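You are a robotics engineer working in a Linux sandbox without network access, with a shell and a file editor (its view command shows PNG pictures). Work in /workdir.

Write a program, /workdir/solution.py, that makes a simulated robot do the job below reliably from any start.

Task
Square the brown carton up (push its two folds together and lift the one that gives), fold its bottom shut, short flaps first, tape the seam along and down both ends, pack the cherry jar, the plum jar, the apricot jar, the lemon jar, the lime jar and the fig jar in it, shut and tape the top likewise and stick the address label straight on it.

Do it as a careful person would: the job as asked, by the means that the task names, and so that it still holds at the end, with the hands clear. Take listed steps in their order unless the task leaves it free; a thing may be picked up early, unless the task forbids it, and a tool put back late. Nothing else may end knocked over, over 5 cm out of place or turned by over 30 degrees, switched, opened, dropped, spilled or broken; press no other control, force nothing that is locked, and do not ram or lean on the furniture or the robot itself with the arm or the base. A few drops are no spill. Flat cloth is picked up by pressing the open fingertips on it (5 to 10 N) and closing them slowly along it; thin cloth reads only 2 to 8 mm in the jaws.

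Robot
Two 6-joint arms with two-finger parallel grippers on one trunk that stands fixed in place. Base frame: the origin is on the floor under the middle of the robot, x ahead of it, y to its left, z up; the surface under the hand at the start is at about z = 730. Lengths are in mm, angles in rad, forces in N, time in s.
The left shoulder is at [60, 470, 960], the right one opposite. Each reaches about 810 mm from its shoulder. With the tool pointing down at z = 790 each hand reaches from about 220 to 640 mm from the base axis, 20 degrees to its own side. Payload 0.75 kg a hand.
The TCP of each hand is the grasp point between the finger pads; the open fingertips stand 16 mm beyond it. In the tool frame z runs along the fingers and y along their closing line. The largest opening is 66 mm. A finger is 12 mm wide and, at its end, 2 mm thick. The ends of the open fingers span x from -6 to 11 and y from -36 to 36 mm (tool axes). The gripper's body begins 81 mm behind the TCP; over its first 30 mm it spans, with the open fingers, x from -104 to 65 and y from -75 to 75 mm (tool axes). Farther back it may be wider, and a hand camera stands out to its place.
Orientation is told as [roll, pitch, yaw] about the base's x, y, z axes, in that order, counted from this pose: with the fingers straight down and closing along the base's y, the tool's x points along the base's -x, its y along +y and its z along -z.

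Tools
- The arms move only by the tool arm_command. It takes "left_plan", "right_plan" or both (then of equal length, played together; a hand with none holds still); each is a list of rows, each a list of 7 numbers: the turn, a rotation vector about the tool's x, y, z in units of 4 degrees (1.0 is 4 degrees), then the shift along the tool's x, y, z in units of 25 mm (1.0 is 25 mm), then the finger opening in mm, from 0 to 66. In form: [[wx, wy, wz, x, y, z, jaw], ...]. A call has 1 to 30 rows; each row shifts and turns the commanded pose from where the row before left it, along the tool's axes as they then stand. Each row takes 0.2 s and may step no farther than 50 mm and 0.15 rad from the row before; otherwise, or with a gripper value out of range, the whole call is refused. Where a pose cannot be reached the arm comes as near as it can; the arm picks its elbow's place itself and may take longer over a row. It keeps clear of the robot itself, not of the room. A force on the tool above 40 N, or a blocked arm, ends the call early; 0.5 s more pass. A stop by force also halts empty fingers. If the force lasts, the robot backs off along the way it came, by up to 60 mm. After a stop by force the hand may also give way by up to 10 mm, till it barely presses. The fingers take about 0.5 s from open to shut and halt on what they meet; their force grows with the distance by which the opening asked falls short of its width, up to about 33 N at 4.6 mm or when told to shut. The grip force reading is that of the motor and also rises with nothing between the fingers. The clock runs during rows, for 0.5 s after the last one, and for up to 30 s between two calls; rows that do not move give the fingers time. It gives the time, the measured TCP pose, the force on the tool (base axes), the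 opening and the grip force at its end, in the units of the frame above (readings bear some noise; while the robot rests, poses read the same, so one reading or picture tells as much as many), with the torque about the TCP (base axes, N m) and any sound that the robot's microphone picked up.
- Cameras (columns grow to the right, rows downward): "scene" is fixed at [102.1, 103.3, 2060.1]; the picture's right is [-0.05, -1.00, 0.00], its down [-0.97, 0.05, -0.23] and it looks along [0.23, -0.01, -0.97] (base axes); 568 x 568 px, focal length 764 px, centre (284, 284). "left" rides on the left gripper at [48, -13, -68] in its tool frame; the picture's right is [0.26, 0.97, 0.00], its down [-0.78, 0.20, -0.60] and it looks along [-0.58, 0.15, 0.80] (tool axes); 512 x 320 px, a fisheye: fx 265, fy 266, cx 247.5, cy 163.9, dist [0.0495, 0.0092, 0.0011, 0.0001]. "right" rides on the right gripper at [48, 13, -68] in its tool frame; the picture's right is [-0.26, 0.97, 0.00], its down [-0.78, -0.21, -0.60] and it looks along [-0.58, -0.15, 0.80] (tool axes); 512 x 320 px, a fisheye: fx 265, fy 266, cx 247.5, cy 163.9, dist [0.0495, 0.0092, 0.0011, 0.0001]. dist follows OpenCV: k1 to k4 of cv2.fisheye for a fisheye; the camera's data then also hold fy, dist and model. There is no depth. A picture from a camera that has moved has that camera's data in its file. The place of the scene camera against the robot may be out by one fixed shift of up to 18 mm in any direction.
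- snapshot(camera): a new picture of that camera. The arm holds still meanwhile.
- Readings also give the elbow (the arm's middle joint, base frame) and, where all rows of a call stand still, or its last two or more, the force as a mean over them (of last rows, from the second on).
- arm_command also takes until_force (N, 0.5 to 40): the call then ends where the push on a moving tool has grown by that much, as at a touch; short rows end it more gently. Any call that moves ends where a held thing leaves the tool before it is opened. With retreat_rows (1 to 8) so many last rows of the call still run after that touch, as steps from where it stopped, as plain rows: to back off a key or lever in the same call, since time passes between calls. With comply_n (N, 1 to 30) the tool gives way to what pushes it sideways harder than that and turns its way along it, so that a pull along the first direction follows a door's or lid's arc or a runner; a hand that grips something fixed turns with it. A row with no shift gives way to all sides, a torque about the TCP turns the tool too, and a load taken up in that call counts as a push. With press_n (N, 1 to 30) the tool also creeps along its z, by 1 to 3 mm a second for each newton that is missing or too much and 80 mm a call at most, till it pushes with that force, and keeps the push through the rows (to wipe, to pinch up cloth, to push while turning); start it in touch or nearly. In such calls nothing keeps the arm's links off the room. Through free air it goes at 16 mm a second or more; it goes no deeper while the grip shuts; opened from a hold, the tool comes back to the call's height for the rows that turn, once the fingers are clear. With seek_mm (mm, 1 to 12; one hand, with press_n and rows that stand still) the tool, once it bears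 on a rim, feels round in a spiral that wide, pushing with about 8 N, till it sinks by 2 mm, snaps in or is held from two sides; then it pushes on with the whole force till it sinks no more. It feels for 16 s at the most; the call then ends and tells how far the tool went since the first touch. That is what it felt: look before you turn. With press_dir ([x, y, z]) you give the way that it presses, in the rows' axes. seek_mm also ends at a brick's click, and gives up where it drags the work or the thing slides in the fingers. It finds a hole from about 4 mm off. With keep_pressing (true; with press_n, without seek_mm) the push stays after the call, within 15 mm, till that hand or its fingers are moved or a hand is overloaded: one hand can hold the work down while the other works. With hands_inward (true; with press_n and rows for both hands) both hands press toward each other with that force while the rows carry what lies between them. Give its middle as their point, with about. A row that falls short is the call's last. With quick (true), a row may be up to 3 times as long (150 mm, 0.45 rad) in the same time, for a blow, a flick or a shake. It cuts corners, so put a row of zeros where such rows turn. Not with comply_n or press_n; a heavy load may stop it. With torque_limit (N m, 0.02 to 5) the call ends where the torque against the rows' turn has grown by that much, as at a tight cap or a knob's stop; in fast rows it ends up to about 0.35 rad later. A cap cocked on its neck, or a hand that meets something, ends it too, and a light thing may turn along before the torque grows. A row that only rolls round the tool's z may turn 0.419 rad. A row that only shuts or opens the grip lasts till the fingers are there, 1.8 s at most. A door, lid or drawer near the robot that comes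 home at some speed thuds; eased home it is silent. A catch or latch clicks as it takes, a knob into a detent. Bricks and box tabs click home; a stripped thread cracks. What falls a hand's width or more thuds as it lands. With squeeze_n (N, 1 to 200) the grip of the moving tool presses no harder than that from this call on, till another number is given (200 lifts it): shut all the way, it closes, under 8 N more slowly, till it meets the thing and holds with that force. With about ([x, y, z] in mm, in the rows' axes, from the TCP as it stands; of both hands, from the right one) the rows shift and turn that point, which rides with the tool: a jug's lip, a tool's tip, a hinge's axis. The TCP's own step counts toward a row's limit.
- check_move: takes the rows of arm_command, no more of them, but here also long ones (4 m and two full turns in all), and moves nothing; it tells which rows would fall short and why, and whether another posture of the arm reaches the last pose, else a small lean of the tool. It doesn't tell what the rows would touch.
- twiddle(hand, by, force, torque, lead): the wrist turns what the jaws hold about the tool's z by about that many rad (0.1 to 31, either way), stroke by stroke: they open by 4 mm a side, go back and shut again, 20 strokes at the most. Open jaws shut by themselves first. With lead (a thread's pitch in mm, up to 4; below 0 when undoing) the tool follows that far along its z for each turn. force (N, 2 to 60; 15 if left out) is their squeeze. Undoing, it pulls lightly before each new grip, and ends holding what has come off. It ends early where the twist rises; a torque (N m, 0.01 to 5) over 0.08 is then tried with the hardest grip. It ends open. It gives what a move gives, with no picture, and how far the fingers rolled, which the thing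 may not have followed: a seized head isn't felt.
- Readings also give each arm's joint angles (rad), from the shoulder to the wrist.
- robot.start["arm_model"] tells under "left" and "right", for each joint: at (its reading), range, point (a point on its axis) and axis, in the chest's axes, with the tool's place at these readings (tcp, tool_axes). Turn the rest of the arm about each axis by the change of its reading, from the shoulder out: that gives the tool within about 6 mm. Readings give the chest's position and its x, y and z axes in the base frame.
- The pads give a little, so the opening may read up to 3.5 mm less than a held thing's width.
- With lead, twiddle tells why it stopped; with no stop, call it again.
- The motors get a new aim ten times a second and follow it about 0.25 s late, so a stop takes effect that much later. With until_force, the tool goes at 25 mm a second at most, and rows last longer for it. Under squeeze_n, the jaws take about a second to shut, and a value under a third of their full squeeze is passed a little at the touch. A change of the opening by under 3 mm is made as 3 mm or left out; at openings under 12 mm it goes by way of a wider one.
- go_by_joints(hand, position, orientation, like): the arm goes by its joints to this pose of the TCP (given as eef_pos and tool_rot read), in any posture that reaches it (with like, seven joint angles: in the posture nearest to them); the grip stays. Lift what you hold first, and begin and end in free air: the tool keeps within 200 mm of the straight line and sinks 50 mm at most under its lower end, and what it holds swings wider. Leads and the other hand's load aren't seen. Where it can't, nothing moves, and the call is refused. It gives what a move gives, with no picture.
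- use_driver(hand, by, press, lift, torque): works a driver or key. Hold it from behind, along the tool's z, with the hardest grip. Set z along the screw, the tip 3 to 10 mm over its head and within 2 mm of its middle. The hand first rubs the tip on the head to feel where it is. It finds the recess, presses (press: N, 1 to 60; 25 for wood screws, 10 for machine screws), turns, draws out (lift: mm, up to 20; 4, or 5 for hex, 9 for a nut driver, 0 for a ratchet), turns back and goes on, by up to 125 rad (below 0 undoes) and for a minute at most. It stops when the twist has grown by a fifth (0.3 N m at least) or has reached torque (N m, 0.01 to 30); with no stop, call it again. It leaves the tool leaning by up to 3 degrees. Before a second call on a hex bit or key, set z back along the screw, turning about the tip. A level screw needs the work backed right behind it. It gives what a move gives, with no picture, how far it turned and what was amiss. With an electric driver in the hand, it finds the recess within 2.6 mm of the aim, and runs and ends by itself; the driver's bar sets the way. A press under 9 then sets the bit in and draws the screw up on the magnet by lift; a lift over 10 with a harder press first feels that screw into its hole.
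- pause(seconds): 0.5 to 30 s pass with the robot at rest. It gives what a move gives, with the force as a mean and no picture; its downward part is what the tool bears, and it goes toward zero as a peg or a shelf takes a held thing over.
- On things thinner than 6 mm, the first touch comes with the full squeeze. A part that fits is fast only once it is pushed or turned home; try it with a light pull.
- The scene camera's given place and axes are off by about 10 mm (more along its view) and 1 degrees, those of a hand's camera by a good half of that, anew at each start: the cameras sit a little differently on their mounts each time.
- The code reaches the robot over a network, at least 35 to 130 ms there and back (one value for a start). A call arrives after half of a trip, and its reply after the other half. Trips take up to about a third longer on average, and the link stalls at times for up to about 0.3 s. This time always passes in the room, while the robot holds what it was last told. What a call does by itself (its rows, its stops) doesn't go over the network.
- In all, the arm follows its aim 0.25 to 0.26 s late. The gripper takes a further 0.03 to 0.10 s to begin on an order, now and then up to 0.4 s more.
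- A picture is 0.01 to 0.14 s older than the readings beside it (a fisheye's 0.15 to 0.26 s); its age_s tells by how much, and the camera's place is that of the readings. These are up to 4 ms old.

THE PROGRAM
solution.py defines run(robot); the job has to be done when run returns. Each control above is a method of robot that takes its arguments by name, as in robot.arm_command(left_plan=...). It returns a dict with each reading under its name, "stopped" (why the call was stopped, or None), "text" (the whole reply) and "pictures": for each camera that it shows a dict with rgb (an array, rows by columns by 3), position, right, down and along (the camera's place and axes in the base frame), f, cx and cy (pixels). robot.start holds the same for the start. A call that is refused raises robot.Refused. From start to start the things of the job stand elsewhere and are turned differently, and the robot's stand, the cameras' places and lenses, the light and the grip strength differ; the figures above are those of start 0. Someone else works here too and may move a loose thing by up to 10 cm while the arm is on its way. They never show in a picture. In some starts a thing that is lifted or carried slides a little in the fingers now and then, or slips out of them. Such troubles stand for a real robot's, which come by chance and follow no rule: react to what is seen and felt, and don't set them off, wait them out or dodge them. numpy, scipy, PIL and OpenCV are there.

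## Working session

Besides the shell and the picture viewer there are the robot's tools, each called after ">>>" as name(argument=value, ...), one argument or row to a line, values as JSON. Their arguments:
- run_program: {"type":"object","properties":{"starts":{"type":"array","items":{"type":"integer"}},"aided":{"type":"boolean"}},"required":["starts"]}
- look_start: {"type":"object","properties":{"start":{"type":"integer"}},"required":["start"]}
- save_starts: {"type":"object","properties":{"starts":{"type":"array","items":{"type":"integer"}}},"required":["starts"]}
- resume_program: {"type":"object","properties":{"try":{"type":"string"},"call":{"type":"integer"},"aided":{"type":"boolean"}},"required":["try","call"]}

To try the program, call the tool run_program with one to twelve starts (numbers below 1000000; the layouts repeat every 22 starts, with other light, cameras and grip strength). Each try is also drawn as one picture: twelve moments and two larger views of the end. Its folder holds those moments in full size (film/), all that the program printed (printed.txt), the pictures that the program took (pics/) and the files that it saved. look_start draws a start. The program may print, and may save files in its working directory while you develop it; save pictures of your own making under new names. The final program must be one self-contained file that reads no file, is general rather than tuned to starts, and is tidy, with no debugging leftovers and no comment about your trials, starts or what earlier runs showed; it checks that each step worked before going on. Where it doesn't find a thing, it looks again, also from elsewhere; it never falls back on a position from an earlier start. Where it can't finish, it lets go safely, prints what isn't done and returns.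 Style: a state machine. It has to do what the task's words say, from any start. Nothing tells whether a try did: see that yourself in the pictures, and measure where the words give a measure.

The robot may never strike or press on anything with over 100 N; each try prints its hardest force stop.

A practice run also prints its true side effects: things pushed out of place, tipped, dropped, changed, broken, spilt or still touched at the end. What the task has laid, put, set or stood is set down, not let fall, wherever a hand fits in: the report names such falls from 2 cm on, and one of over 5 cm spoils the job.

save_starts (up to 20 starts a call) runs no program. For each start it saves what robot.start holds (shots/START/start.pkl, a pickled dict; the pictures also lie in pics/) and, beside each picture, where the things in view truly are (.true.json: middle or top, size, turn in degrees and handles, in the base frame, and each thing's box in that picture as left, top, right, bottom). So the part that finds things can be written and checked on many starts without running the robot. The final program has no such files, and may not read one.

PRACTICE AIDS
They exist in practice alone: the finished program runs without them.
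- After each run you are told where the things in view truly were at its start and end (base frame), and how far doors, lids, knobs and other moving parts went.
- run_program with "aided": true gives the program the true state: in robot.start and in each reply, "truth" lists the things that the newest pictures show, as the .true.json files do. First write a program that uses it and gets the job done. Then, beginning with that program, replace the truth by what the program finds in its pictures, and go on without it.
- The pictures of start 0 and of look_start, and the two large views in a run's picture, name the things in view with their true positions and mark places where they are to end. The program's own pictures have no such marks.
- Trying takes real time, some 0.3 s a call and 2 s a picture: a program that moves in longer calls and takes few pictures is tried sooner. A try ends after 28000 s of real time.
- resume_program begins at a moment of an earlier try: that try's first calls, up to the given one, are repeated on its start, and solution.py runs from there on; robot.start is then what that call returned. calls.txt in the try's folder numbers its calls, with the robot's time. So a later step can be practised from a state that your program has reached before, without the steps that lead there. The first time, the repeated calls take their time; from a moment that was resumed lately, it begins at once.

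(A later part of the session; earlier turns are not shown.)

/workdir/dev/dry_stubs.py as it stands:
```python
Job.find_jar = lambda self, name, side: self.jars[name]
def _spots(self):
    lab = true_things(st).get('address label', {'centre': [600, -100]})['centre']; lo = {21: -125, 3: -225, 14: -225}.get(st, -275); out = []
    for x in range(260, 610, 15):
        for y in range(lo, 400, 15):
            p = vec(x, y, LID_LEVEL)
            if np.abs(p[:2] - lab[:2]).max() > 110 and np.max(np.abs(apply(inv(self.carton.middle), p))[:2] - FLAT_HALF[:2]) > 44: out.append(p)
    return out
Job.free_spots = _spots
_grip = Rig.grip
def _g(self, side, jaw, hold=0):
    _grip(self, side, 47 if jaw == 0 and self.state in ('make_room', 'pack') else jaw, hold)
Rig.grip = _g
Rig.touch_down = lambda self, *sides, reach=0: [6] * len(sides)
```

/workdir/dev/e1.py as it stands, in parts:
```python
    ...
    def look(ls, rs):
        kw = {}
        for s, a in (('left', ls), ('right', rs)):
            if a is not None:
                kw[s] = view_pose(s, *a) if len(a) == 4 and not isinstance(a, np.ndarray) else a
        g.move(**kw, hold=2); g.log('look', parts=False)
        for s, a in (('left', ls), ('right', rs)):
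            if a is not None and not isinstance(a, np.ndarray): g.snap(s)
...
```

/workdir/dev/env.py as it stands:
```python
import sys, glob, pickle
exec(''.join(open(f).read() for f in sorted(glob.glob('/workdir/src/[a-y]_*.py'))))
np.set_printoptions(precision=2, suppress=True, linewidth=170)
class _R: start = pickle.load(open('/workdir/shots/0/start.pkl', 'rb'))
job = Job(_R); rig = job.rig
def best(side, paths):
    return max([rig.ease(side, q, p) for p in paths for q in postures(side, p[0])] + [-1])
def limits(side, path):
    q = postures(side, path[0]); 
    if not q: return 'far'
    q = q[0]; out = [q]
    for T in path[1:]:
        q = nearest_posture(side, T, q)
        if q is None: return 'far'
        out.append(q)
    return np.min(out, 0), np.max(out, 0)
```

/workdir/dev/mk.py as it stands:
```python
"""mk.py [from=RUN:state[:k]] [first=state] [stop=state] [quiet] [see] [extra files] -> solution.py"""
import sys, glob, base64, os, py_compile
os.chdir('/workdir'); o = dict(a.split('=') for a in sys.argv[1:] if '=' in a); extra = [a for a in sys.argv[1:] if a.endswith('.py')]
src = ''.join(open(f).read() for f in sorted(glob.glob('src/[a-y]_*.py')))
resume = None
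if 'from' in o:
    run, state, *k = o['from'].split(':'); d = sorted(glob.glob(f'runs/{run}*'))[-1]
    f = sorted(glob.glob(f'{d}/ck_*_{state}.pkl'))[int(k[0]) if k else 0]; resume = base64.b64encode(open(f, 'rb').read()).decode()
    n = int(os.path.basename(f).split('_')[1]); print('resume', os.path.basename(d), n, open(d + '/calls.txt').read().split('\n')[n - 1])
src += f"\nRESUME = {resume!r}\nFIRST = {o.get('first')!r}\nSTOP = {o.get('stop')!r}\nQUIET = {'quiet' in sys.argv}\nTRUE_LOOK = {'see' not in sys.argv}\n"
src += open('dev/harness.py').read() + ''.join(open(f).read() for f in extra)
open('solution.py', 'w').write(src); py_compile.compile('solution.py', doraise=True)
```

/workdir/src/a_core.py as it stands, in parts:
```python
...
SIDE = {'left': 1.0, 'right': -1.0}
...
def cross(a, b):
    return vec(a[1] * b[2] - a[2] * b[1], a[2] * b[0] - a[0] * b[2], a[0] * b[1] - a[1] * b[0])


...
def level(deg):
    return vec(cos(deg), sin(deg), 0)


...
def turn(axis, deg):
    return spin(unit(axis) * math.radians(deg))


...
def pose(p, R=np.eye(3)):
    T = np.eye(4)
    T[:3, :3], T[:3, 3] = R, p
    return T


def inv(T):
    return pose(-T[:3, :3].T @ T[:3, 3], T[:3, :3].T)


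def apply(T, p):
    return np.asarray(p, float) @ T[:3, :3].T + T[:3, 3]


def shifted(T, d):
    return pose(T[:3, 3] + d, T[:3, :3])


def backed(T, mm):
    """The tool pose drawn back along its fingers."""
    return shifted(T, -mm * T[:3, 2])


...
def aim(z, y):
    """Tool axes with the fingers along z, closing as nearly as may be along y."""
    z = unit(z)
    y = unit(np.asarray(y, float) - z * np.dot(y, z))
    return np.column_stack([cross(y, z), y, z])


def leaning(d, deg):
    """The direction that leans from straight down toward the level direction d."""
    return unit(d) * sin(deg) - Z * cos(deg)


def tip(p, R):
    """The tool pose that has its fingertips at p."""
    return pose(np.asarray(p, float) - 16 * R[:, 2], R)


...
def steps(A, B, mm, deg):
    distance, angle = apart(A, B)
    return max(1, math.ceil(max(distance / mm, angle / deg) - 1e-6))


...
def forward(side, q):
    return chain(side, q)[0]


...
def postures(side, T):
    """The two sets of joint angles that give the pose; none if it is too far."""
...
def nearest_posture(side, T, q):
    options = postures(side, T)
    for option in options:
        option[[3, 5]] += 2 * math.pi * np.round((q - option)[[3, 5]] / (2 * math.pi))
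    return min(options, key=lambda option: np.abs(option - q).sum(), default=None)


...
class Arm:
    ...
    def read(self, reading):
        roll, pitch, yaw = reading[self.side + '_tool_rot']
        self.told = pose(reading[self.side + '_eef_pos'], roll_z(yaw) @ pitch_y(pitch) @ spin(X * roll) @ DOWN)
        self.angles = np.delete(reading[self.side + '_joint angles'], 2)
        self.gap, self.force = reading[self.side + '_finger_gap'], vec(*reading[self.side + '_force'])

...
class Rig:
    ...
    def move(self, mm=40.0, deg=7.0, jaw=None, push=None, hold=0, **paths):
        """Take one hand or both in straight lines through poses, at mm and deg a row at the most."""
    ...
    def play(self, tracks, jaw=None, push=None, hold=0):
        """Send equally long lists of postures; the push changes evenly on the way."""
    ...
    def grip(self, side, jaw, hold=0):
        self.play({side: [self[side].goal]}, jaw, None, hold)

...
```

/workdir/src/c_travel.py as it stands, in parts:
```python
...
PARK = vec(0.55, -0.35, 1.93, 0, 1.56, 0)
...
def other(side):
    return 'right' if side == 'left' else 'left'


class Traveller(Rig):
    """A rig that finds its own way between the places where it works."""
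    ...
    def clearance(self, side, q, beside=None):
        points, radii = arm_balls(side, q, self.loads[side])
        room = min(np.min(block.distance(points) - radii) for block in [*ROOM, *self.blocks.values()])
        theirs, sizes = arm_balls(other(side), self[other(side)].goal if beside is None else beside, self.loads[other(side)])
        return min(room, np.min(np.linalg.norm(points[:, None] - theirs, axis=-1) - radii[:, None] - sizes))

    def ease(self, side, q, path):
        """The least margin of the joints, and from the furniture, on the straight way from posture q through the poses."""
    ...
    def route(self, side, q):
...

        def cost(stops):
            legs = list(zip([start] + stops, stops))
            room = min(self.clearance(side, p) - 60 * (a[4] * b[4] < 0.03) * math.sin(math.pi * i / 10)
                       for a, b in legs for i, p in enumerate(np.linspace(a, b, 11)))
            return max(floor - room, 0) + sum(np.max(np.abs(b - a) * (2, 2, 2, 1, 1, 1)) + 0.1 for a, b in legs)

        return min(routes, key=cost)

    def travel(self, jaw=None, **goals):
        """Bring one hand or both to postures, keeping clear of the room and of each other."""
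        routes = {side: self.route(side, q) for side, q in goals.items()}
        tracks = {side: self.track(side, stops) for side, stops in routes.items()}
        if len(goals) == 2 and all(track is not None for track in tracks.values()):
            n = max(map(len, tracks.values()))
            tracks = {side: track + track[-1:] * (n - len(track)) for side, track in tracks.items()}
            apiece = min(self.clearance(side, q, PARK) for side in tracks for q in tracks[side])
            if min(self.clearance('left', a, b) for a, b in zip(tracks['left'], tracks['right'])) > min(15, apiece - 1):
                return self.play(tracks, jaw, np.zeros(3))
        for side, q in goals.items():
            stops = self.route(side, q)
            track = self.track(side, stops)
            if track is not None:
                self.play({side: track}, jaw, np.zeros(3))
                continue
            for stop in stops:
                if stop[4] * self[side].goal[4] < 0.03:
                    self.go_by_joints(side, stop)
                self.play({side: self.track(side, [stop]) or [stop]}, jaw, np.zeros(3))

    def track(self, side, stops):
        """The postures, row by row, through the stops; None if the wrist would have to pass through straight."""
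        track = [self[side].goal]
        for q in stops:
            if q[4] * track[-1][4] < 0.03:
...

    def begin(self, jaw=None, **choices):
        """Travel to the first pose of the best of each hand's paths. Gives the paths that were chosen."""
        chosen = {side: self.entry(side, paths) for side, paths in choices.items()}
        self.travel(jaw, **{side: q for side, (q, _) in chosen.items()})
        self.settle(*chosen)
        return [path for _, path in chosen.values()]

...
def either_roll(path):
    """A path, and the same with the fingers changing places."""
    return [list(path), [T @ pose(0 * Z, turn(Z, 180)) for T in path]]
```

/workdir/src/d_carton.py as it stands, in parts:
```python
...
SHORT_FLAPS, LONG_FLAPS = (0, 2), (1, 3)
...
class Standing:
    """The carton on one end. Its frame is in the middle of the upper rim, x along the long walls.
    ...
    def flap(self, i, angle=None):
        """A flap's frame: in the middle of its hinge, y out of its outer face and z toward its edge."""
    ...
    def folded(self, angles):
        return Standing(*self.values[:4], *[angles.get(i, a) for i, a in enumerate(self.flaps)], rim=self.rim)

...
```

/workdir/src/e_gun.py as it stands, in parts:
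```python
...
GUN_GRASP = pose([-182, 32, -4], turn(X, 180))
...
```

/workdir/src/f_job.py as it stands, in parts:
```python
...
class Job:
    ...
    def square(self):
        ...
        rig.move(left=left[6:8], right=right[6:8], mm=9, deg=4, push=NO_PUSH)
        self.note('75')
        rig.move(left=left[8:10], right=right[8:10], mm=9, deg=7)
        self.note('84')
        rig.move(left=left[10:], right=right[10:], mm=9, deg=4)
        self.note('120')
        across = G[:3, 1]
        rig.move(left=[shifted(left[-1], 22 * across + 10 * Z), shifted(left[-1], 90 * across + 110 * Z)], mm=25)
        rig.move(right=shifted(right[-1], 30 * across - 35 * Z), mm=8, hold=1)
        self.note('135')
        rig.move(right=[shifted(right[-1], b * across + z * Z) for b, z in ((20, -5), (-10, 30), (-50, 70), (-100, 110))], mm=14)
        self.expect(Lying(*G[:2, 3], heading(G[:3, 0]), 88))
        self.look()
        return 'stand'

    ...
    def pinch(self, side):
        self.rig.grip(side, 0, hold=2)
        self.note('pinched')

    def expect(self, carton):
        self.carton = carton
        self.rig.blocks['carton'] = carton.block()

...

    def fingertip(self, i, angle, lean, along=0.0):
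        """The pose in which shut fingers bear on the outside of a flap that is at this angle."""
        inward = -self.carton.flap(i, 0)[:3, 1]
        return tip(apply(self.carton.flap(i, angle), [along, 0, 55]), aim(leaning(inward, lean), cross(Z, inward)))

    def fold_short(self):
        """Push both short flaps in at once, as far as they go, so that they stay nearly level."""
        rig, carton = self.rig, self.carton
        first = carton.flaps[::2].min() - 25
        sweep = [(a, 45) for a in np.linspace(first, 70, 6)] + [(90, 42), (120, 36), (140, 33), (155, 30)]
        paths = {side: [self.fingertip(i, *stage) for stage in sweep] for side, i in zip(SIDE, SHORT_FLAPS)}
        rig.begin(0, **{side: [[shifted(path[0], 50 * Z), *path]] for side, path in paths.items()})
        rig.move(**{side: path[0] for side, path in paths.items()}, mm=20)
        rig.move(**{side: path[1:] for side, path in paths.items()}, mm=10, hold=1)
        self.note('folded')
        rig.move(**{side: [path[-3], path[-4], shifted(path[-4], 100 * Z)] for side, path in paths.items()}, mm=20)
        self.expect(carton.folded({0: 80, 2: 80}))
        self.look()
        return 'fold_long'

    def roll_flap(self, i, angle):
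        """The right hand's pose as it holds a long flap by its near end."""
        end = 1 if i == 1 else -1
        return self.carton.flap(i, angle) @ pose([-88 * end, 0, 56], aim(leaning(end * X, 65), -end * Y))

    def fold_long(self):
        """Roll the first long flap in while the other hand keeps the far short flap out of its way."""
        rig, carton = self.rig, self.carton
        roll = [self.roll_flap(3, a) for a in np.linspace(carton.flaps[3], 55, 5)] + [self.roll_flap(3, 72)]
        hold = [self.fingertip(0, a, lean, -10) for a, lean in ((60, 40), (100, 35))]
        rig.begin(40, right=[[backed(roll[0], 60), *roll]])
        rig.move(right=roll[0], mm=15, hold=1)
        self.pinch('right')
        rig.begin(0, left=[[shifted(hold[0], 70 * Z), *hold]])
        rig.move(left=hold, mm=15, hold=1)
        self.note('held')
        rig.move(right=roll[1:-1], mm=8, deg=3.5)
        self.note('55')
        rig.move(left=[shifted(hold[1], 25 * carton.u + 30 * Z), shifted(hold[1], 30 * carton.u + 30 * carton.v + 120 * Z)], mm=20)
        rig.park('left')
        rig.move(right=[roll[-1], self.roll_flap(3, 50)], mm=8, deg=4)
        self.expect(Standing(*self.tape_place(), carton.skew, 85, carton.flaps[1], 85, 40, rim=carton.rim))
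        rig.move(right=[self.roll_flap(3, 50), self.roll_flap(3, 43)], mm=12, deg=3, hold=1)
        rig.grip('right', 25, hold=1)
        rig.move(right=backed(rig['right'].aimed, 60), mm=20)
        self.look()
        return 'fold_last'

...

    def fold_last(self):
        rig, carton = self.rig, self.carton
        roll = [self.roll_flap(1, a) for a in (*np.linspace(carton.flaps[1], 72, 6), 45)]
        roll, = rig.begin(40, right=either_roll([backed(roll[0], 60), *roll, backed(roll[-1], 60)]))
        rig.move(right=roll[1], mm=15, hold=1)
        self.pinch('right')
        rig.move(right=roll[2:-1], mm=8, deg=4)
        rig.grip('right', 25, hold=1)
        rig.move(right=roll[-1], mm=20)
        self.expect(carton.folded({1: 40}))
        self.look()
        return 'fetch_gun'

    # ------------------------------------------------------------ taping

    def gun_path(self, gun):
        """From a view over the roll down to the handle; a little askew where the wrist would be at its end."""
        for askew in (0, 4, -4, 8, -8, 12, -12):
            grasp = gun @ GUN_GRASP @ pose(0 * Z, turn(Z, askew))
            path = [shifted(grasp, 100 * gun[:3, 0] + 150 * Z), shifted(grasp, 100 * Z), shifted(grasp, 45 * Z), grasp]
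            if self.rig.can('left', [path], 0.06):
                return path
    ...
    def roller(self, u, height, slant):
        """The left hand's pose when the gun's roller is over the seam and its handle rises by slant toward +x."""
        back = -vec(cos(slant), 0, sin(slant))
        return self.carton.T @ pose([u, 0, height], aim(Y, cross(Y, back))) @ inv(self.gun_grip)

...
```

>>> resume_program(
  try="053_start0",
  call=77,
  aided=true,
)

```text
start 0: the program ran to its end; ended at 257 s after 61 calls; force stops 0; side effects: none; picture: runs/054_start0/film.png
truly, at the start (base frame, mm): cherry jar middle [352.0, -91.0, 753.0], turned 42.0 degrees; brown carton inside top [357.0, 255.0, 808.0], turned -90.0 degrees; plum jar middle [296.0, -181.0, 753.0], turned 144.0 degrees; apricot jar middle [512.0, -121.0, 753.0], turned -179.0 degrees; lemon jar middle [577.0, 97.0, 753.0], turned -28.0 degrees; lime jar middle [504.0, -38.0, 753.0], turned -81.0 degrees; fig jar middle [438.0, -191.0, 753.0], turned 176.0 degrees; address label middle [624.0, -114.0, 805.0], turned -76.0 degrees; brown carton back wall middle [406.0, 105.0, 741.0], turned to 178.0 degrees (shut 90.0, open 0.0); brown carton back bottom flap middle [312.0, 105.0, 741.0], turned to 0.0 degrees (shut 90.0, open 0.0); brown carton right wall middle [406.0, 75.0, 734.0], turned to 2.0 degrees (shut 90.0, open 0.0); brown carton right bottom flap middle [316.0, 75.0, 734.0], turned to -0.0 degrees (shut 90.0, open 0.0); brown carton back top flap middle [500.0, 105.0, 741.0], turned to 0.0 degrees (shut 90.0, open 0.0); brown carton left wall middle [407.0, 285.0, 738.0], turned to 2.0 degrees (shut 90.0, open 0.0); brown carton front bottom flap middle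 [313.0, 255.0, 732.0], turned to 0.0 degrees (shut 90.0, open 0.0); brown carton left bottom flap middle [317.0, 285.0, 738.0], turned to 0.0 degrees (shut 90.0, open 0.0)
truly, at the end (base frame, mm): brown carton middle [295.0, 118.0, 861.0], turned -156.0 degrees; cherry jar middle [281.0, -117.0, 753.0], turned 42.0 degrees; brown carton inside top [327.0, 48.0, 911.0], turned -156.0 degrees; plum jar middle [296.0, -181.0, 753.0], turned 144.0 degrees; apricot jar middle [512.0, -121.0, 753.0], turned -179.0 degrees; lemon jar middle [577.0, 97.0, 753.0], turned -28.0 degrees; lime jar middle [504.0, -38.0, 753.0], turned -81.0 degrees; fig jar middle [438.0, -191.0, 753.0], turned 176.0 degrees; address label middle [624.0, -114.0, 805.0], turned -76.0 degrees; brown carton front bottom flap middle [303.0, 100.0, 950.0], turned to 30.7 degrees (shut 90.0, open 0.0); growing cup middle [295.0, -335.0, 752.0], turned -90.0 degrees; brown carton left bottom flap middle [390.0, 77.0, 917.0], turned to 84.8 degrees (shut 90.0, open 0.0); chives name plate middle [280.0, -435.0, 754.0], turned -90.0 degrees; growing cup middle [385.0, -335.0, 752.0], turned -90.0 degrees; brown carton right bottom flap middle [264.0, 20.0, 917.0], turned to 84.4 degrees (shut 90.0, open 0.0); brown carton left wall middle [424.0, 92.0, 861.0], turned to 89.8 degrees (shut 90.0, open 0.0)
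truly, parts that move: brown carton back wall turns from 90 (shut) to 0 (open) degrees: 178 at the start, 87.3 to 178 on the way, 90.2 at the end; brown carton back bottom flap turns from 90 (shut) to 0 (open) degrees: 0 at the start, -11.5 to 50.3 on the way, 28.8 at the end; brown carton right wall turns from 90 (shut) to 0 (open) degrees: 2 at the start, 2 to 92.6 on the way, 89.8 at the end; brown carton right bottom flap turns from 90 (shut) to 0 (open) degrees: -0 at the start, -0 to 134 on the way, 84.4 at the end; brown carton back top flap turns from 90 (shut) to 0 (open) degrees: 0 at the start, 0 to 0 on the way, 0 at the end; brown carton left wall turns from 90 (shut) to 0 (open) degrees: 2 at the start, 2 to 92.6 on the way, 89.8 at the end; brown carton front bottom flap turns from 90 (shut) to 0 (open) degrees: 0 at the start, -1.8 to 43.4 on the way, 30.7 at the end; brown carton left bottom flap turns from 90 (shut) to 0 (open) degrees: 0 at the start, 0 to 135.8 on the way, 84.8 at the end
crease @77
  [134] pinched L e[0,2,2] 1d F[1,0,9] g2 S[360,126,44,-15,0,0,0,0] t[-0.0,0.0,917.92]
  [143] look S[352,115,47,-8,19,-2,0,0] t[0.0,0.0,917.01]
  [151] pinched L e[0,3,2] 0d F[2,-5,7] g2 S[354,115,47,-9,19,-1,0,0] t[-0.0,0.0,916.99]
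  [161] look S[350,121,50,-7,19,-1,18,0] t[0.0,0.0,917.0]
fold_short @99
  [174] folded L e[-11,-20,17] 2d F[-15,-7,19] g0 R e[20,7,25] 4d F[17,22,9] g0 S[356,119,50,-4,136,-1,134,-2] t[0.0,0.0,916.97]
  [181] look S[354,122,49,-3,74,-1,73,-1] t[0.0,0.0,916.95]
fold_long @108
  [195] pinched R e[1,0,0] 0d F[-2,-6,0] g2 S[354,121,49,-3,74,-1,73,-1] t[-0.01,0.0,917.16]
  [202] held L e[4,3,13] 1d F[12,4,26] g0 R e[1,0,0] 0d F[-2,0,0] g2 S[355,122,49,-2,96,-2,73,-2] t[-0.0,0.01,917.05]
  [207] 55 L e[0,1,11] 1d F[1,9,24] g0 R e[4,-5,19] 7d F[-7,-24,16] g14 S[341,127,43,3,98,0,75,21] t[-0.0,0.01,917.05]
  [232] look S[338,55,20,3,85,-1,84,40] t[-0.0,0.0,917.03]
fold_last @128
  [242] pinched R e[1,2,6] 0d F[0,-7,0] g2 S[335,54,20,0,84,-1,84,30] t[-0.01,0.0,916.95]
  [256] look S[329,52,24,0,85,31,84,40] t[0.0,0.0,917.02]
```

```bash
cd /workdir; python3 - <<'E'
s=open('src/f_job.py').read()
s=s.replace("""        rig.move(**{side: path[1:] for side, path in paths.items()}, mm=10, hold=1)
        self.note('folded')
        rig.move(**{side: [path[-3], path[-4], shifted(path[-4], 100 * Z)] for side, path in paths.items()}, mm=20)
""","""        rig.move(**{side: path[1:] for side, path in paths.items()}, mm=10, hold=20)
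        self.note('folded')
        rig.move(**{side: [path[-3], path[-4]] for side, path in paths.items()}, mm=10)
        self.note('90')
        rig.move(**{side: [path[-5], path[-6]] for side, path in paths.items()}, mm=6)
        self.note('55')
        rig.move(**{side: shifted(path[-6], 80 * Z) for side, path in paths.items()}, mm=20)
""")
open('src/f_job.py','w').write(s)
E
python3 dev/mk.py from=054:fold_short stop=fetch_gun
```

```text
resume 054_start0 99 99 161.1 s snapshot
```

>>> resume_program(
  try="054_start0",
  call=99,
  aided=true,
)

```text
start 0: the program ran to its end; ended at 265 s after 43 calls; force stops 0; side effects: none; picture: runs/055_start0/film.png
truly, at the start (base frame, mm): cherry jar middle [352.0, -91.0, 753.0], turned 42.0 degrees; brown carton inside top [357.0, 255.0, 808.0], turned -90.0 degrees; plum jar middle [296.0, -181.0, 753.0], turned 144.0 degrees; apricot jar middle [512.0, -121.0, 753.0], turned -179.0 degrees; lemon jar middle [577.0, 97.0, 753.0], turned -28.0 degrees; lime jar middle [504.0, -38.0, 753.0], turned -81.0 degrees; fig jar middle [438.0, -191.0, 753.0], turned 176.0 degrees; address label middle [624.0, -114.0, 805.0], turned -76.0 degrees; brown carton back wall middle [406.0, 105.0, 741.0], turned to 178.0 degrees (shut 90.0, open 0.0); brown carton back bottom flap middle [312.0, 105.0, 741.0], turned to 0.0 degrees (shut 90.0, open 0.0); brown carton right wall middle [406.0, 75.0, 734.0], turned to 2.0 degrees (shut 90.0, open 0.0); brown carton right bottom flap middle [316.0, 75.0, 734.0], turned to -0.0 degrees (shut 90.0, open 0.0); brown carton back top flap middle [500.0, 105.0, 741.0], turned to 0.0 degrees (shut 90.0, open 0.0); brown carton left wall middle [407.0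, 285.0, 738.0], turned to 2.0 degrees (shut 90.0, open 0.0); brown carton front bottom flap middle [313.0, 255.0, 732.0], turned to 0.0 degrees (shut 90.0, open 0.0); brown carton left bottom flap middle [317.0, 285.0, 738.0], turned to 0.0 degrees (shut 90.0, open 0.0)
truly, at the end (base frame, mm): brown carton middle [298.0, 113.0, 861.0], turned -153.0 degrees; cherry jar middle [281.0, -117.0, 753.0], turned 42.0 degrees; brown carton inside top [332.0, 44.0, 911.0], turned -153.0 degrees; plum jar middle [296.0, -181.0, 753.0], turned 144.0 degrees; apricot jar middle [512.0, -121.0, 753.0], turned -179.0 degrees; lemon jar middle [577.0, 97.0, 753.0], turned -28.0 degrees; lime jar middle [504.0, -38.0, 753.0], turned -81.0 degrees; fig jar middle [438.0, -191.0, 753.0], turned 176.0 degrees; address label middle [624.0, -114.0, 805.0], turned -76.0 degrees; brown carton front bottom flap middle [307.0, 95.0, 950.0], turned to 31.3 degrees (shut 90.0, open 0.0); growing cup middle [295.0, -335.0, 752.0], turned -90.0 degrees; brown carton left bottom flap middle [394.0, 75.0, 916.0], turned to 85.1 degrees (shut 90.0, open 0.0); chives name plate middle [280.0, -435.0, 754.0], turned -90.0 degrees; growing cup middle [385.0, -335.0, 752.0], turned -90.0 degrees; brown carton left wall middle [428.0, 92.0, 861.0], turned to 89.7 degrees (shut 90.0, open 0.0); brown carton right bottom flap middle [271.0, 13.0, 917.0], turned to 84.9 degrees (shut 90.0, open 0.0)
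truly, parts that move: brown carton back wall turns from 90 (shut) to 0 (open) degrees: 178 at the start, 89.2 to 178 on the way, 90.3 at the end; brown carton back bottom flap turns from 90 (shut) to 0 (open) degrees: 0 at the start, -2 to 51.5 on the way, 30 at the end; brown carton right wall turns from 90 (shut) to 0 (open) degrees: 2 at the start, 2 to 90.8 on the way, 89.7 at the end; brown carton right bottom flap turns from 90 (shut) to 0 (open) degrees: -0 at the start, -0 to 134.3 on the way, 84.9 at the end; brown carton back top flap turns from 90 (shut) to 0 (open) degrees: 0 at the start, 0 to 0 on the way, 0 at the end; brown carton left wall turns from 90 (shut) to 0 (open) degrees: 2 at the start, 2 to 90.8 on the way, 89.7 at the end; brown carton front bottom flap turns from 90 (shut) to 0 (open) degrees: 0 at the start, -2 to 43.9 on the way, 31.3 at the end; brown carton left bottom flap turns from 90 (shut) to 0 (open) degrees: 0 at the start, 0 to 135.9 on the way, 85.1 at the end
fold_short @99
  [178] folded L e[-11,-21,17] 3d F[-12,-9,20] g0 R e[20,5,26] 4d F[16,18,10] g0 S[356,118,50,-4,136,-1,134,-2] t[0.0,0.0,916.98]
  [180] 90 L e[0,-1,1] 0d F[-1,0,-2] g0 R e[1,-2,-2] 0d F[3,7,0] g0 S[354,123,48,-3,98,-1,104,-1] t[0.0,0.0,916.98]
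  [182] 55 L e[0,0,-1] 0d F[-1,-1,-4] g0 R e[1,-1,-3] 0d F[3,7,-2] g0 S[354,122,48,-3,80,-1,91,-1] t[0.0,0.0,916.98]
  [188] look S[354,123,48,-3,80,-1,91,-1] t[0.0,0.0,916.95]
fold_long @111
  [203] pinched R e[2,0,4] 1d F[-3,-3,1] g2 S[354,122,48,-3,80,-1,90,-2] t[-0.01,-0.0,917.31]
  [210] held L e[6,2,12] 2d F[12,4,26] g0 R e[3,1,4] 1d F[-1,-2,1] g2 S[355,123,48,-3,97,-1,79,-2] t[0.0,0.0,916.97]
  [214] 55 L e[3,-2,12] 2d F[7,2,26] g0 R e[0,3,6] 2d F[0,-2,4] g3 S[351,121,46,1,98,-2,86,50] t[-0.0,0.01,917.07]
  [239] look S[340,55,22,1,85,-1,85,40] t[-0.0,0.0,917.02]
fold_last @131
  [251] pinched R e[1,1,0] 0d F[0,-7,1] g2 S[339,54,22,0,84,-1,85,31] t[-0.01,0.0,917.14]
  [264] look S[334,48,27,0,85,31,85,40] t[0.0,0.0,917.01]
```

```bash
cd /workdir; ls runs/055_start0/pics | tail -5; python3 - <<'E'
from PIL import Image
import glob
fs=sorted(glob.glob('/workdir/runs/055_start0/pics/*scene.png'))[-3:]+sorted(glob.glob('/workdir/runs/054_start0/pics/*scene.png'))[-5:-4]
W=Image.new('RGB',(1200,1200))
for k,f in enumerate(fs): W.paste(Image.open(f).crop((130,170,430,470)).resize((600,600),Image.LANCZOS),(600*(k%2),600*(k//2)))
W.save('/workdir/v/a.png')
E
```

```text
143_scene.png
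167_scene.json
167_scene.png
179_scene.json
179_scene.png
```

View /workdir/v/a.png

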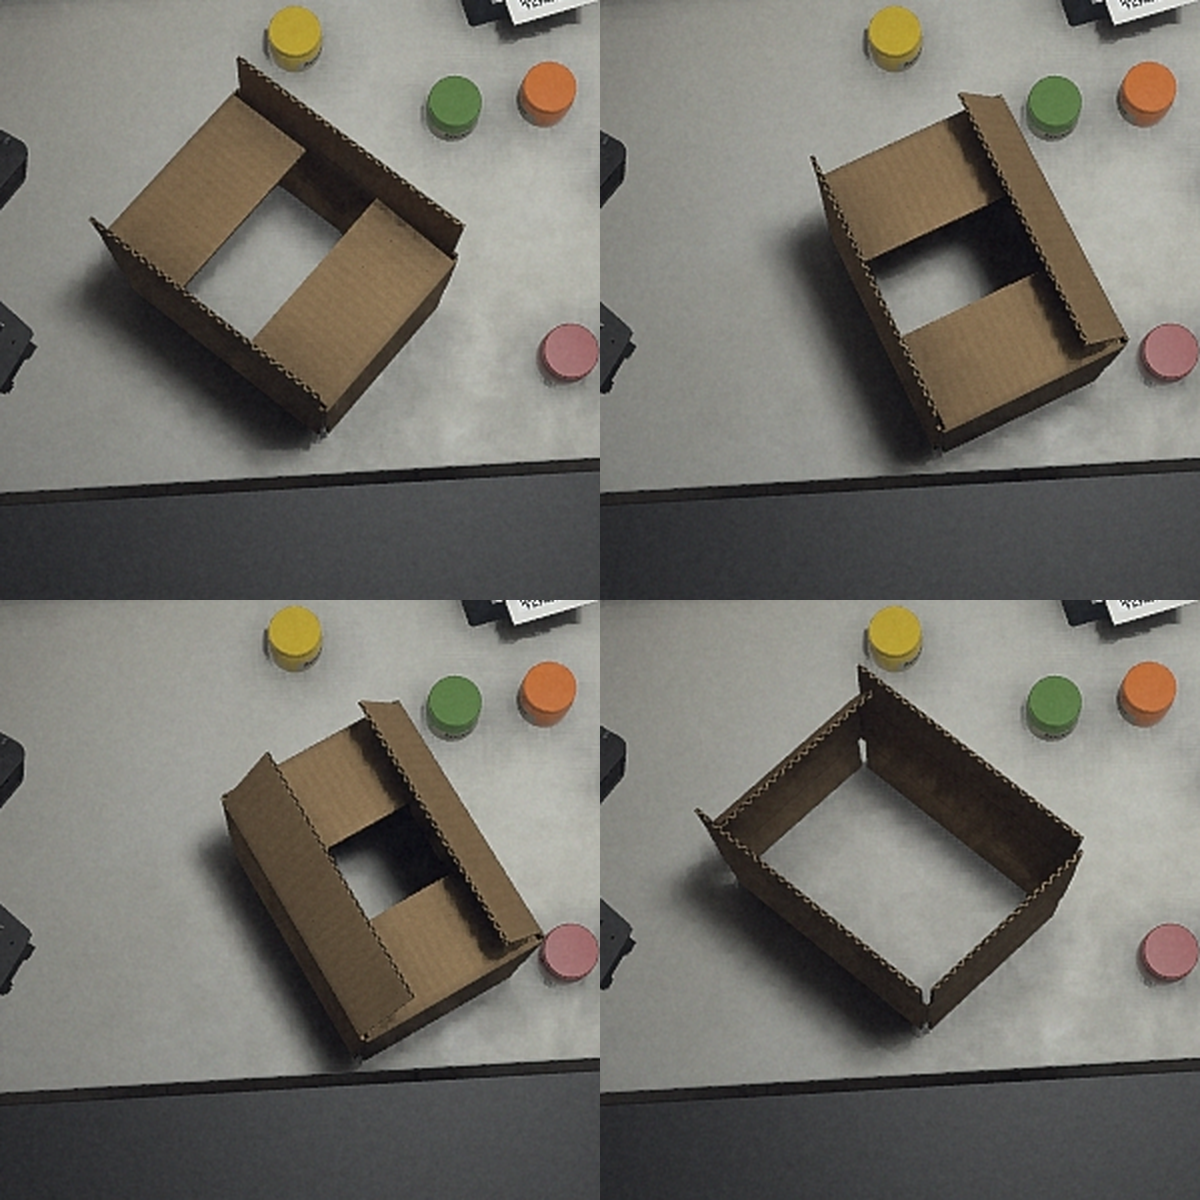

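```bash
cd /workdir; python3 - <<'E'
s=open('src/f_job.py').read()
a=s.index("    def fingertip(self"); b=s.index("    def roll_flap")
s=s[:a]+'''    def fingertip(self, i, angle, lean, along=0.0):
        """The pose in which shut fingers bear on the outside of a flap that is at this angle."""
        inward = -self.carton.flap(i, 0)[:3, 1]
        return tip(apply(self.carton.flap(i, angle), [along, 0, 53]), aim(leaning(inward, lean), cross(Z, inward)))

    def push_pair(self, flaps, last, rest, leans):
        """Push two opposite flaps in at once, so that the carton stays put, and let them come back gently to their rest."""
        rig, paths = self.rig, {}
        for side, i in zip(SIDE, flaps):
            inward, back = np.linspace(self.carton.flaps[i] - 25, last, 10), np.linspace(last, rest - 22, 5)
            path = [self.fingertip(i, a, np.interp(a, (70, last), leans)) for a in (*inward, *back)]
            paths[side] = [shifted(path[0], 50 * Z), *path, shifted(path[-1], 80 * Z)]
        rig.begin(0, **{side: [path] for side, path in paths.items()})
        for part, mm, hold in ((slice(1, 2), 20, 0), (slice(2, 11), 10, 15), (slice(11, 16), 7, 0), (slice(16, 17), 25, 0)):
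            rig.move(**{side: path[part] for side, path in paths.items()}, mm=mm, hold=hold)
            self.note('pair')
        self.expect(self.carton.folded(dict.fromkeys(flaps, rest)))
        self.look()

    def fold_short(self):
        """Bend the short flaps as far as they go, so that they stay nearly level."""
        self.push_pair(SHORT_FLAPS, 150, 82, (45, 30))
        return 'fold_long'

'''+s[b:]
a=s.index("    def fold_last(self"); b=s.index("    # ------------------------------------------------------------ taping")
s=s[:a]+'''    def fold_last(self):
        self.push_pair(LONG_FLAPS, 112, 55, (55, 52))
        return 'fetch_gun'

'''+s[b:]
s=s.replace("1), 85, 40, rim","1], 85, 31, rim").replace("carton.flaps[1], 85, 40, rim","carton.flaps[1], 85, 31, rim")
s=s.replace("""        rig.move(right=shifted(right[-1], 30 * across - 35 * Z), mm=8, hold=1)""","""        rig.move(right=shifted(right[-1], 30 * across - 35 * Z), mm=8, hold=15)""")
s=s.replace("((20, -5), (-10, 30), (-50, 70), (-100, 110))], mm=14)","((20, -5), (-10, 30), (-50, 70), (-100, 110))], mm=9)")
open('src/f_job.py','w').write(s)
E
python3 dev/mk.py; timeout 100 python3 dev/dry.py 0 | tail -14;  python3 dev/mk.py from=055:fold_last
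```

```text
   by joints left
survey       left=0.32 room=104 right=0.40 arms=63 t=30
make_room    right=0.60 room=57 arms=337 t=46
square       left=0.36 room=11 right=0.30 arms=149 t=85
stand        left=0.36 room=9 arms=253 t=105
crease       left=0.36 room=169 arms=220 t=134
fold_short   left=0.36 room=90 right=0.60 arms=66 t=156
fold_long    right=0.60 room=44 arms=123 t=202 left=0.36
fold_last    left=0.29 room=118 right=0.51 arms=43 t=224
fetch_gun    left=0.10 room=36 arms=523 t=242
hold_shut    right=0.27 room=149 arms=282 t=251
tape         left=0.12 room=146 arms=29 t=297 right=0.28
return_gun   left=0.12 room=38 arms=524 t=317
cpu 5.1
resume 055_start0 131 131 239.1 s snapshot
```

>>> resume_program(
  try="055_start0",
  call=131,
  aided=true,
)

```text
start 0: the program ran to its end; ended at 305 s after 37 calls; force stops 0; side effects: pc carton left bottom is still touched; pc gun is still touched; pc carton back bottom is still touched; picture: runs/056_start0/film.png
truly, at the start (base frame, mm): cherry jar middle [352.0, -91.0, 753.0], turned 42.0 degrees; brown carton inside top [357.0, 255.0, 808.0], turned -90.0 degrees; plum jar middle [296.0, -181.0, 753.0], turned 144.0 degrees; apricot jar middle [512.0, -121.0, 753.0], turned -179.0 degrees; lemon jar middle [577.0, 97.0, 753.0], turned -28.0 degrees; lime jar middle [504.0, -38.0, 753.0], turned -81.0 degrees; fig jar middle [438.0, -191.0, 753.0], turned 176.0 degrees; address label middle [624.0, -114.0, 805.0], turned -76.0 degrees; brown carton back wall middle [406.0, 105.0, 741.0], turned to 178.0 degrees (shut 90.0, open 0.0); brown carton back bottom flap middle [312.0, 105.0, 741.0], turned to 0.0 degrees (shut 90.0, open 0.0); brown carton right wall middle [406.0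, 75.0, 734.0], turned to 2.0 degrees (shut 90.0, open 0.0); brown carton right bottom flap middle [316.0, 75.0, 734.0], turned to -0.0 degrees (shut 90.0, open 0.0); brown carton back top flap middle [500.0, 105.0, 741.0], turned to 0.0 degrees (shut 90.0, open 0.0); brown carton left wall middle [407.0, 285.0, 738.0], turned to 2.0 degrees (shut 90.0, open 0.0); brown carton front bottom flap middle [313.0, 255.0, 732.0], turned to 0.0 degrees (shut 90.0, open 0.0); brown carton left bottom flap middle [317.0, 285.0, 738.0], turned to 0.0 degrees (shut 90.0, open 0.0)
truly, at the end (base frame, mm): brown carton middle [355.0, 61.0, 861.0], turned -164.0 degrees; cherry jar middle [277.0, -135.0, 753.0], turned 33.0 degrees; brown carton inside top [376.0, -13.0, 911.0], turned -164.0 degrees; plum jar middle [296.0, -181.0, 753.0], turned 144.0 degrees; apricot jar middle [512.0, -121.0, 753.0], turned -179.0 degrees; lemon jar middle [577.0, 97.0, 753.0], turned -28.0 degrees; lime jar middle [518.0, -55.0, 753.0], turned -65.0 degrees; fig jar middle [438.0, -191.0, 753.0], turned 176.0 degrees; address label middle [624.0, -114.0, 805.0], turned -76.0 degrees; brown carton left bottom flap middle [439.0, 7.0, 910.0], turned to 94.5 degrees (shut 90.0, open 0.0); red tape gun middle [232.0, 345.0, 1057.0], turned 147.0 degrees; brown carton front bottom flap middle [355.0, 60.0, 955.0], turned to 1.2 degrees (shut 90.0, open 0.0); brown carton back bottom flap middle [381.0, -52.0, 917.0], turned to 90.4 degrees (shut 90.0, open 0.0); brown carton left wall middle [476.0, 16.0, 861.0], turned to 87.4 degrees (shut 90.0, open 0.0); brown carton right bottom flap middle [308.0, -34.0, 913.0], turned to 90.1 degrees (shut 90.0, open 0.0); brown carton back wall middle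 [391.0, -88.0, 861.0], turned to 92.6 degrees (shut 90.0, open 0.0)
truly, parts that move: brown carton back wall turns from 90 (shut) to 0 (open) degrees: 178 at the start, 89.2 to 178 on the way, 92.6 at the end; brown carton back bottom flap turns from 90 (shut) to 0 (open) degrees: 0 at the start, -2 to 90.4 on the way, 90.4 at the end; brown carton right wall turns from 90 (shut) to 0 (open) degrees: 2 at the start, 2 to 90.8 on the way, 87.4 at the end; brown carton right bottom flap turns from 90 (shut) to 0 (open) degrees: -0 at the start, -0 to 134.3 on the way, 90.1 at the end; brown carton back top flap turns from 90 (shut) to 0 (open) degrees: 0 at the start, 0 to 0 on the way, 0 at the end; brown carton left wall turns from 90 (shut) to 0 (open) degrees: 2 at the start, 2 to 90.8 on the way, 87.4 at the end; brown carton front bottom flap turns from 90 (shut) to 0 (open) degrees: 0 at the start, -2 to 1.5 on the way, 1.2 at the end; brown carton left bottom flap turns from 90 (shut) to 0 (open) degrees: 0 at the start, 0 to 135.9 on the way, 94.5 at the end
fold_last @131
  [248] pair L e[4,3,-3] 1d F[1,0,3] g0 R e[1,-1,-1] 1d F[2,0,2] g0 S[340,54,23,0,85,-1,85,31] t[0.0,0.0,916.96]
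  [255] pair L e[1,3,-8] 1d F[0,0,3] g0 R e[2,3,16] 2d F[2,2,16] g0 S[368,5,21,-2,90,2,90,90] t[-0.0,-0.0,917.13]
  [259] pair L e[3,2,-3] 1d F[3,-4,-2] g0 R e[2,-1,1] 0d F[6,5,-1] g0 S[370,0,21,-3,87,1,89,53] t[0.0,-0.04,920.42]
  [260] pair L e[3,3,-4] 1d F[-1,-1,-4] g0 R e[3,-2,0] 0d F[0,0,-4] g0 S[367,7,21,-3,87,1,89,51] t[0.0,-0.01,917.13]
  [264] look S[367,6,21,-3,85,1,89,51] t[-0.0,-0.0,916.99]
fetch_gun @142
  gun [561, 459, 759] 4
  gun [561, 459, 759] 4
  [284] pinched L e[-3,-2,-1] 1d F[2,0,6] g22 S[367,6,21,-3,85,1,89,51] t[0.0,-0.0,917.06]
  grip [184, 36, 17] [-1, -7, 2]
hold_shut @159
  [298] held L e[-1,-1,0] 1d F[2,-1,-5] g22 R e[-1,0,-9] 0d F[-1,2,27] g30 S[375,-10,16,-3,94,1,90,90] t[0.0,0.0,916.92] roller[313,405,7] h172 ax[7,56]
  [298] look S[375,-10,16,-3,94,1,90,90] t[0.0,0.0,916.92]
tape @165
TROUBLE go_by_joints was refused: it found no way there; nothing moved [1241, 770, 753, 447, 1289, 337]
  [305] at R e[-1,0,-10] 0d F[1,5,28] g30 S[375,-10,16,-3,94,1,90,90] t[0.0,0.0,916.92] roller[-89,523,119] h12 ax[-4,56]
```

```bash
cd /workdir; cat > dev/s6.py <<'E'
exec(open('/workdir/dev/env.py').read())
up = [(-165, 40, 98), (-160, -52, 98), (-100, -52, 98), (-100, -8, 98), (-98, 0, 90), (-85, 0, 80), (-5, -2, 70)]
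over = [(90, -2, 48), (108, -4, 40), (116, -14, 30), (104, -30, 26), (100, -55, 25), (100, -55, 55), (150, -45, 50), (150, 70, 50)]
for droop in (7, 18):
  job.gun_grip = pose(0 * Z, turn(Y, -droop)) @ inv(GUN_GRASP)
  for place, rim in (((375, -10, 16), 917), ((345, 60, 27), 917), ((378, 0, 33), 845)):
    job.carton = Standing(*place, 0, 90, 90, 90, 90, rim=rim); path = [job.roller(*s) for s in up + over]
    for q in postures('left', path[0]):
        print(droop, place, round(rig.ease('left', q, path), 2), q, end=' ')
        for T in path: q = nearest_posture('left', T, q)
        print('->', q)
for q in postures('left', pose([561, 459, 755], turn(Z, 4)) @ GUN_GRASP): print(q)
E
python3 dev/s6.py
```

```text
7 (375, -10, 16) -2.59 [ 1.45  0.05  1.86 -2.47  0.27  2.37] -> [ 0.41  0.81  0.62 -4.92  0.99  5.65]
7 (375, -10, 16) 0.23 [ 1.45  0.05  1.86  0.67 -0.27 -0.78] -> [ 0.41  0.81  0.62 -1.78 -0.99  2.51]
7 (345, 60, 27) -2.17 [ 1.58 -0.01  1.93 -1.95  0.54  1.93] -> [ 0.27  0.31  1.46 -4.67  0.9   5.23]
7 (345, 60, 27) 0.35 [ 1.58 -0.01  1.93  1.2  -0.54 -1.22] -> [ 0.27  0.31  1.46 -1.53 -0.9   2.08]
7 (378, 0, 33) -1.89 [ 1.52  0.36  1.67 -2.06  0.62  2.09] -> [ 0.37  0.44  1.52 -4.41  0.74  4.94]
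7 (378, 0, 33) 0.35 [ 1.52  0.36  1.67  1.08 -0.62 -1.06] -> [ 0.37  0.44  1.52 -1.27 -0.74  1.8 ]
18 (375, -10, 16) -1.0 [ 1.46  0.05  1.74 -1.09  0.23  1.  ] Traceback (most recent call last):
  File "/workdir/dev/s6.py", line 10, in <module>
    for T in path: q = nearest_posture('left', T, q)
                       ~~~~~~~~~~~~~~~^^^^^^^^^^^^^^
  File "<string>", line 198, in nearest_posture
TypeError: unsupported operand type(s) for -: 'NoneType' and 'float'
```

```bash
cd /workdir; python3 - <<'E'
s=open('src/c_travel.py').read()
a=s.index("        def cost(stops):"); b=s.index("    def begin(")
s=s[:a]+'''        def cost(stops):
            legs = list(zip([start] + stops, stops))
            room = min(self.clearance(side, p) for a, b in legs for p in np.linspace(a, b, 11))
            return max(floor - room, 0) + sum(np.max(np.abs(b - a) * (2, 2, 2, 1, 1, 1)) + 0.1 for a, b in legs)

        return min(routes, key=cost)

    def track(self, side, goal):
        """The postures, row by row, on the way to a goal. Where the wrist passes through straight, it alone moves."""
        track, pace = [self[side].goal], 0.65 if len(self.loads[side]) else 1.0
        for stop in self.route(side, goal):
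            start, stops = track[-1], [stop]
            if start[4] * stop[4] < 0:
                straight, bend = start + (stop - start) * start[4] / (start[4] - stop[4]), np.eye(6)[4] * np.sign(stop[4])
                stops = [straight - 0.22 * bend, straight + 0.15 * bend, stop]
            for q in stops:
                n = max(steps(forward(side, track[-1]), forward(side, q), 42 * pace, 7.5 * pace), math.ceil(np.abs(q - track[-1]).max() / 0.2))
                track += list(np.linspace(track[-1], q, n + 1)[1:])
        return track[1:]

    def travel(self, jaw=None, **goals):
        """Bring one hand or both to postures, keeping clear of the room and of each other."""
        if len(goals) == 2:
            tracks = {side: self.track(side, q) for side, q in goals.items()}
            n = max(map(len, tracks.values()))
            tracks = {side: track + track[-1:] * (n - len(track)) for side, track in tracks.items()}
            apiece = min(self.clearance(side, q, PARK) for side in tracks for q in tracks[side])
            if min(self.clearance('left', a, b) for a, b in zip(tracks['left'], tracks['right'])) > min(15, apiece - 1):
                return self.play(tracks, jaw, np.zeros(3))
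        for side, q in goals.items():
            self.play({side: self.track(side, q)}, jaw, np.zeros(3))

'''+s[b:]
open('src/c_travel.py','w').write(s)

s=open('src/f_job.py').read()
a=s.index("    def fold_last(self"); b=s.index("    # ------------------------------------------------------------ taping")
s=s[:a]+'''    def fold_last(self):
        rig, carton = self.rig, self.carton
        roll = [self.roll_flap(1, a) for a in (*np.linspace(carton.flaps[1], 72, 6), 38)]
        roll, = rig.begin(40, right=either_roll([backed(roll[0], 60), *roll, backed(roll[-1], 60)]))
        rig.move(right=roll[1], mm=15, hold=1)
        self.pinch('right')
        rig.move(right=roll[2:-1], mm=8, deg=4)
        rig.grip('right', 25, hold=1)
        rig.move(right=roll[-1], mm=20)
        self.expect(carton.folded({1: 31}))
        self.look()
        return 'press_long'

    def press_long(self):
        self.push_pair(LONG_FLAPS, 108, 53, (45, 50))
        return 'fetch_gun'

'''+s[b:]
s=s.replace("[along, 0, 53]","[along, 0, 53 if i in SHORT_FLAPS else 48]")
open('src/f_job.py','w').write(s)
E
cat > dev/q2.py <<'E'
_travel = Traveller.travel
def _tr(self, jaw=None, **goals):
    _travel(self, jaw, **goals)
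    for s in goals:
        if np.abs(self[s].q - self[s].goal).max() > 0.1: print('  OFF', s, self[s].q, self[s].goal)
Traveller.travel = _tr
E
cat dev/q2.py >> dev/harness.py; python3 dev/mk.py; timeout 100 python3 dev/dry.py 0 | tail -14;  python3 dev/mk.py from=055:fold_last
```

```text
survey       left=0.32 room=104 right=0.40 arms=63 t=30
make_room    right=0.60 room=57 arms=337 t=46
square       left=0.36 room=11 right=0.30 arms=149 t=85
stand        left=0.36 room=9 arms=253 t=105
crease       left=0.36 room=169 arms=220 t=134
fold_short   left=0.36 room=90 right=0.60 arms=66 t=156
fold_long    right=0.60 room=44 arms=123 t=202 left=0.36
fold_last    right=0.54 room=36 arms=189 t=225
press_long   left=0.36 room=122 right=0.53 arms=53 t=243
fetch_gun    left=0.10 room=36 arms=523 t=261
hold_shut    right=0.27 room=149 arms=282 t=270
tape         left=0.12 room=146 arms=29 t=323 right=0.28
return_gun   left=0.12 room=38 arms=457 t=350
cpu 4.1
resume 055_start0 131 131 239.1 s snapshot
```

>>> resume_program(
  try="055_start0",
  call=131,
  aided=true,
)

```text
start 0: the program ran to its end; ended at 296 s after 24 calls; force stops 0; side effects: none; picture: runs/057_start0/film.png
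truly, at the start (base frame, mm): cherry jar middle [352.0, -91.0, 753.0], turned 42.0 degrees; brown carton inside top [357.0, 255.0, 808.0], turned -90.0 degrees; plum jar middle [296.0, -181.0, 753.0], turned 144.0 degrees; apricot jar middle [512.0, -121.0, 753.0], turned -179.0 degrees; lemon jar middle [577.0, 97.0, 753.0], turned -28.0 degrees; lime jar middle [504.0, -38.0, 753.0], turned -81.0 degrees; fig jar middle [438.0, -191.0, 753.0], turned 176.0 degrees; address label middle [624.0, -114.0, 805.0], turned -76.0 degrees; brown carton back wall middle [406.0, 105.0, 741.0], turned to 178.0 degrees (shut 90.0, open 0.0); brown carton back bottom flap middle [312.0, 105.0, 741.0], turned to 0.0 degrees (shut 90.0, open 0.0); brown carton right wall middle [406.0, 75.0, 734.0], turned to 2.0 degrees (shut 90.0, open 0.0); brown carton right bottom flap middle [316.0, 75.0, 734.0], turned to -0.0 degrees (shut 90.0, open 0.0); brown carton back top flap middle [500.0, 105.0, 741.0], turned to 0.0 degrees (shut 90.0, open 0.0); brown carton left wall middle [407.0, 285.0, 738.0], turned to 2.0 degrees (shut 90.0, open 0.0); brown carton front bottom flap middle [313.0, 255.0, 732.0], turned to 0.0 degrees (shut 90.0, open 0.0); brown carton left bottom flap middle [317.0, 285.0, 738.0], turned to 0.0 degrees (shut 90.0, open 0.0)
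truly, at the end (base frame, mm): brown carton middle [309.0, 122.0, 861.0], turned -157.0 degrees; cherry jar middle [281.0, -117.0, 753.0], turned 42.0 degrees; brown carton inside top [340.0, 52.0, 911.0], turned -157.0 degrees; plum jar middle [296.0, -181.0, 753.0], turned 144.0 degrees; apricot jar middle [512.0, -121.0, 753.0], turned -179.0 degrees; lemon jar middle [577.0, 97.0, 753.0], turned -28.0 degrees; lime jar middle [504.0, -38.0, 753.0], turned -81.0 degrees; fig jar middle [438.0, -191.0, 753.0], turned 176.0 degrees; address label middle [624.0, -114.0, 805.0], turned -76.0 degrees; red tape gun middle [415.0, 496.0, 759.0], turned 4.0 degrees; growing cup middle [295.0, -335.0, 752.0], turned -90.0 degrees; chives name plate middle [280.0, -435.0, 754.0], turned -90.0 degrees; growing cup middle [385.0, -335.0, 752.0], turned -90.0 degrees; thyme name plate middle [280.0, -510.0, 754.0], turned -90.0 degrees; label rack middle [280.0, -510.0, 738.0], turned -90.0 degrees; growing cup middle [475.0, -335.0, 752.0], turned -90.0 degrees
truly, parts that move: brown carton back wall turns from 90 (shut) to 0 (open) degrees: 178 at the start, 89.8 to 178 on the way, 90.3 at the end; brown carton back bottom flap turns from 90 (shut) to 0 (open) degrees: 0 at the start, 0 to 90.3 on the way, 50.6 at the end; brown carton right wall turns from 90 (shut) to 0 (open) degrees: 2 at the start, 2 to 90.2 on the way, 89.7 at the end; brown carton right bottom flap turns from 90 (shut) to 0 (open) degrees: -0 at the start, -0 to 90 on the way, 87.2 at the end; brown carton back top flap turns from 90 (shut) to 0 (open) degrees: 0 at the start, 0 to 0.8 on the way, 0.6 at the end; brown carton left wall turns from 90 (shut) to 0 (open) degrees: 2 at the start,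 2 to 2 on the way, 2 at the end; brown carton front bottom flap turns from 90 (shut) to 0 (open) degrees: 0 at the start, -1.3 to 90.3 on the way, 50.9 at the end; brown carton left bottom flap turns from 90 (shut) to 0 (open) degrees: 0 at the start, 0 to 90 on the way, 87.2 at the end
fold_last @131
  [251] pinched R e[1,1,0] 0d F[0,-7,1] g2 S[339,54,22,0,84,-1,85,31] t[-0.01,0.0,917.14]
  [265] look S[338,55,22,0,85,31,85,40] t[-0.0,0.0,917.02]
press_long @142
  [273] pair L e[-2,-2,0] 0d F[1,-1,4] g0 R e[3,-3,5] 0d F[1,1,2] g0 S[338,55,23,-1,85,31,85,30] t[-0.0,-0.0,917.11]
  [278] pair L e[5,-7,23] 3d F[-1,0,20] g0 R e[6,3,24] 3d F[2,2,15] g0 S[341,54,23,0,90,90,90,90] t[-0.0,0.01,916.96]
  [281] pair L e[-1,-1,1] 0d F[4,-6,-2] g0 R e[3,-2,2] 0d F[6,6,0] g0 S[341,54,23,0,87,51,87,51] t[-0.0,0.01,916.98]
  [283] pair L e[0,-1,2] 0d F[1,0,-4] g0 R e[2,-3,4] 0d F[0,0,-3] g0 S[341,54,23,0,87,51,87,51] t[-0.0,0.01,916.98]
  [286] look S[341,55,23,0,87,51,87,53] t[0.0,0.0,917.03]
fetch_gun @152
  note: ["left hand out of reach, approached as far as the arm can: row 10 (row 10: the arm can't take that pose from this posture; short by 9.0 mm and 0.052 ra"]
TROUBLE a move was cut short: out of reach [1205, 1395, 1406, 757, 404]
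  [296] at L e[0,0,0] 0d F[4,2,0] g0 S[341,55,23,0,87,51,87,53] t[0.0,0.0,917.03]
```

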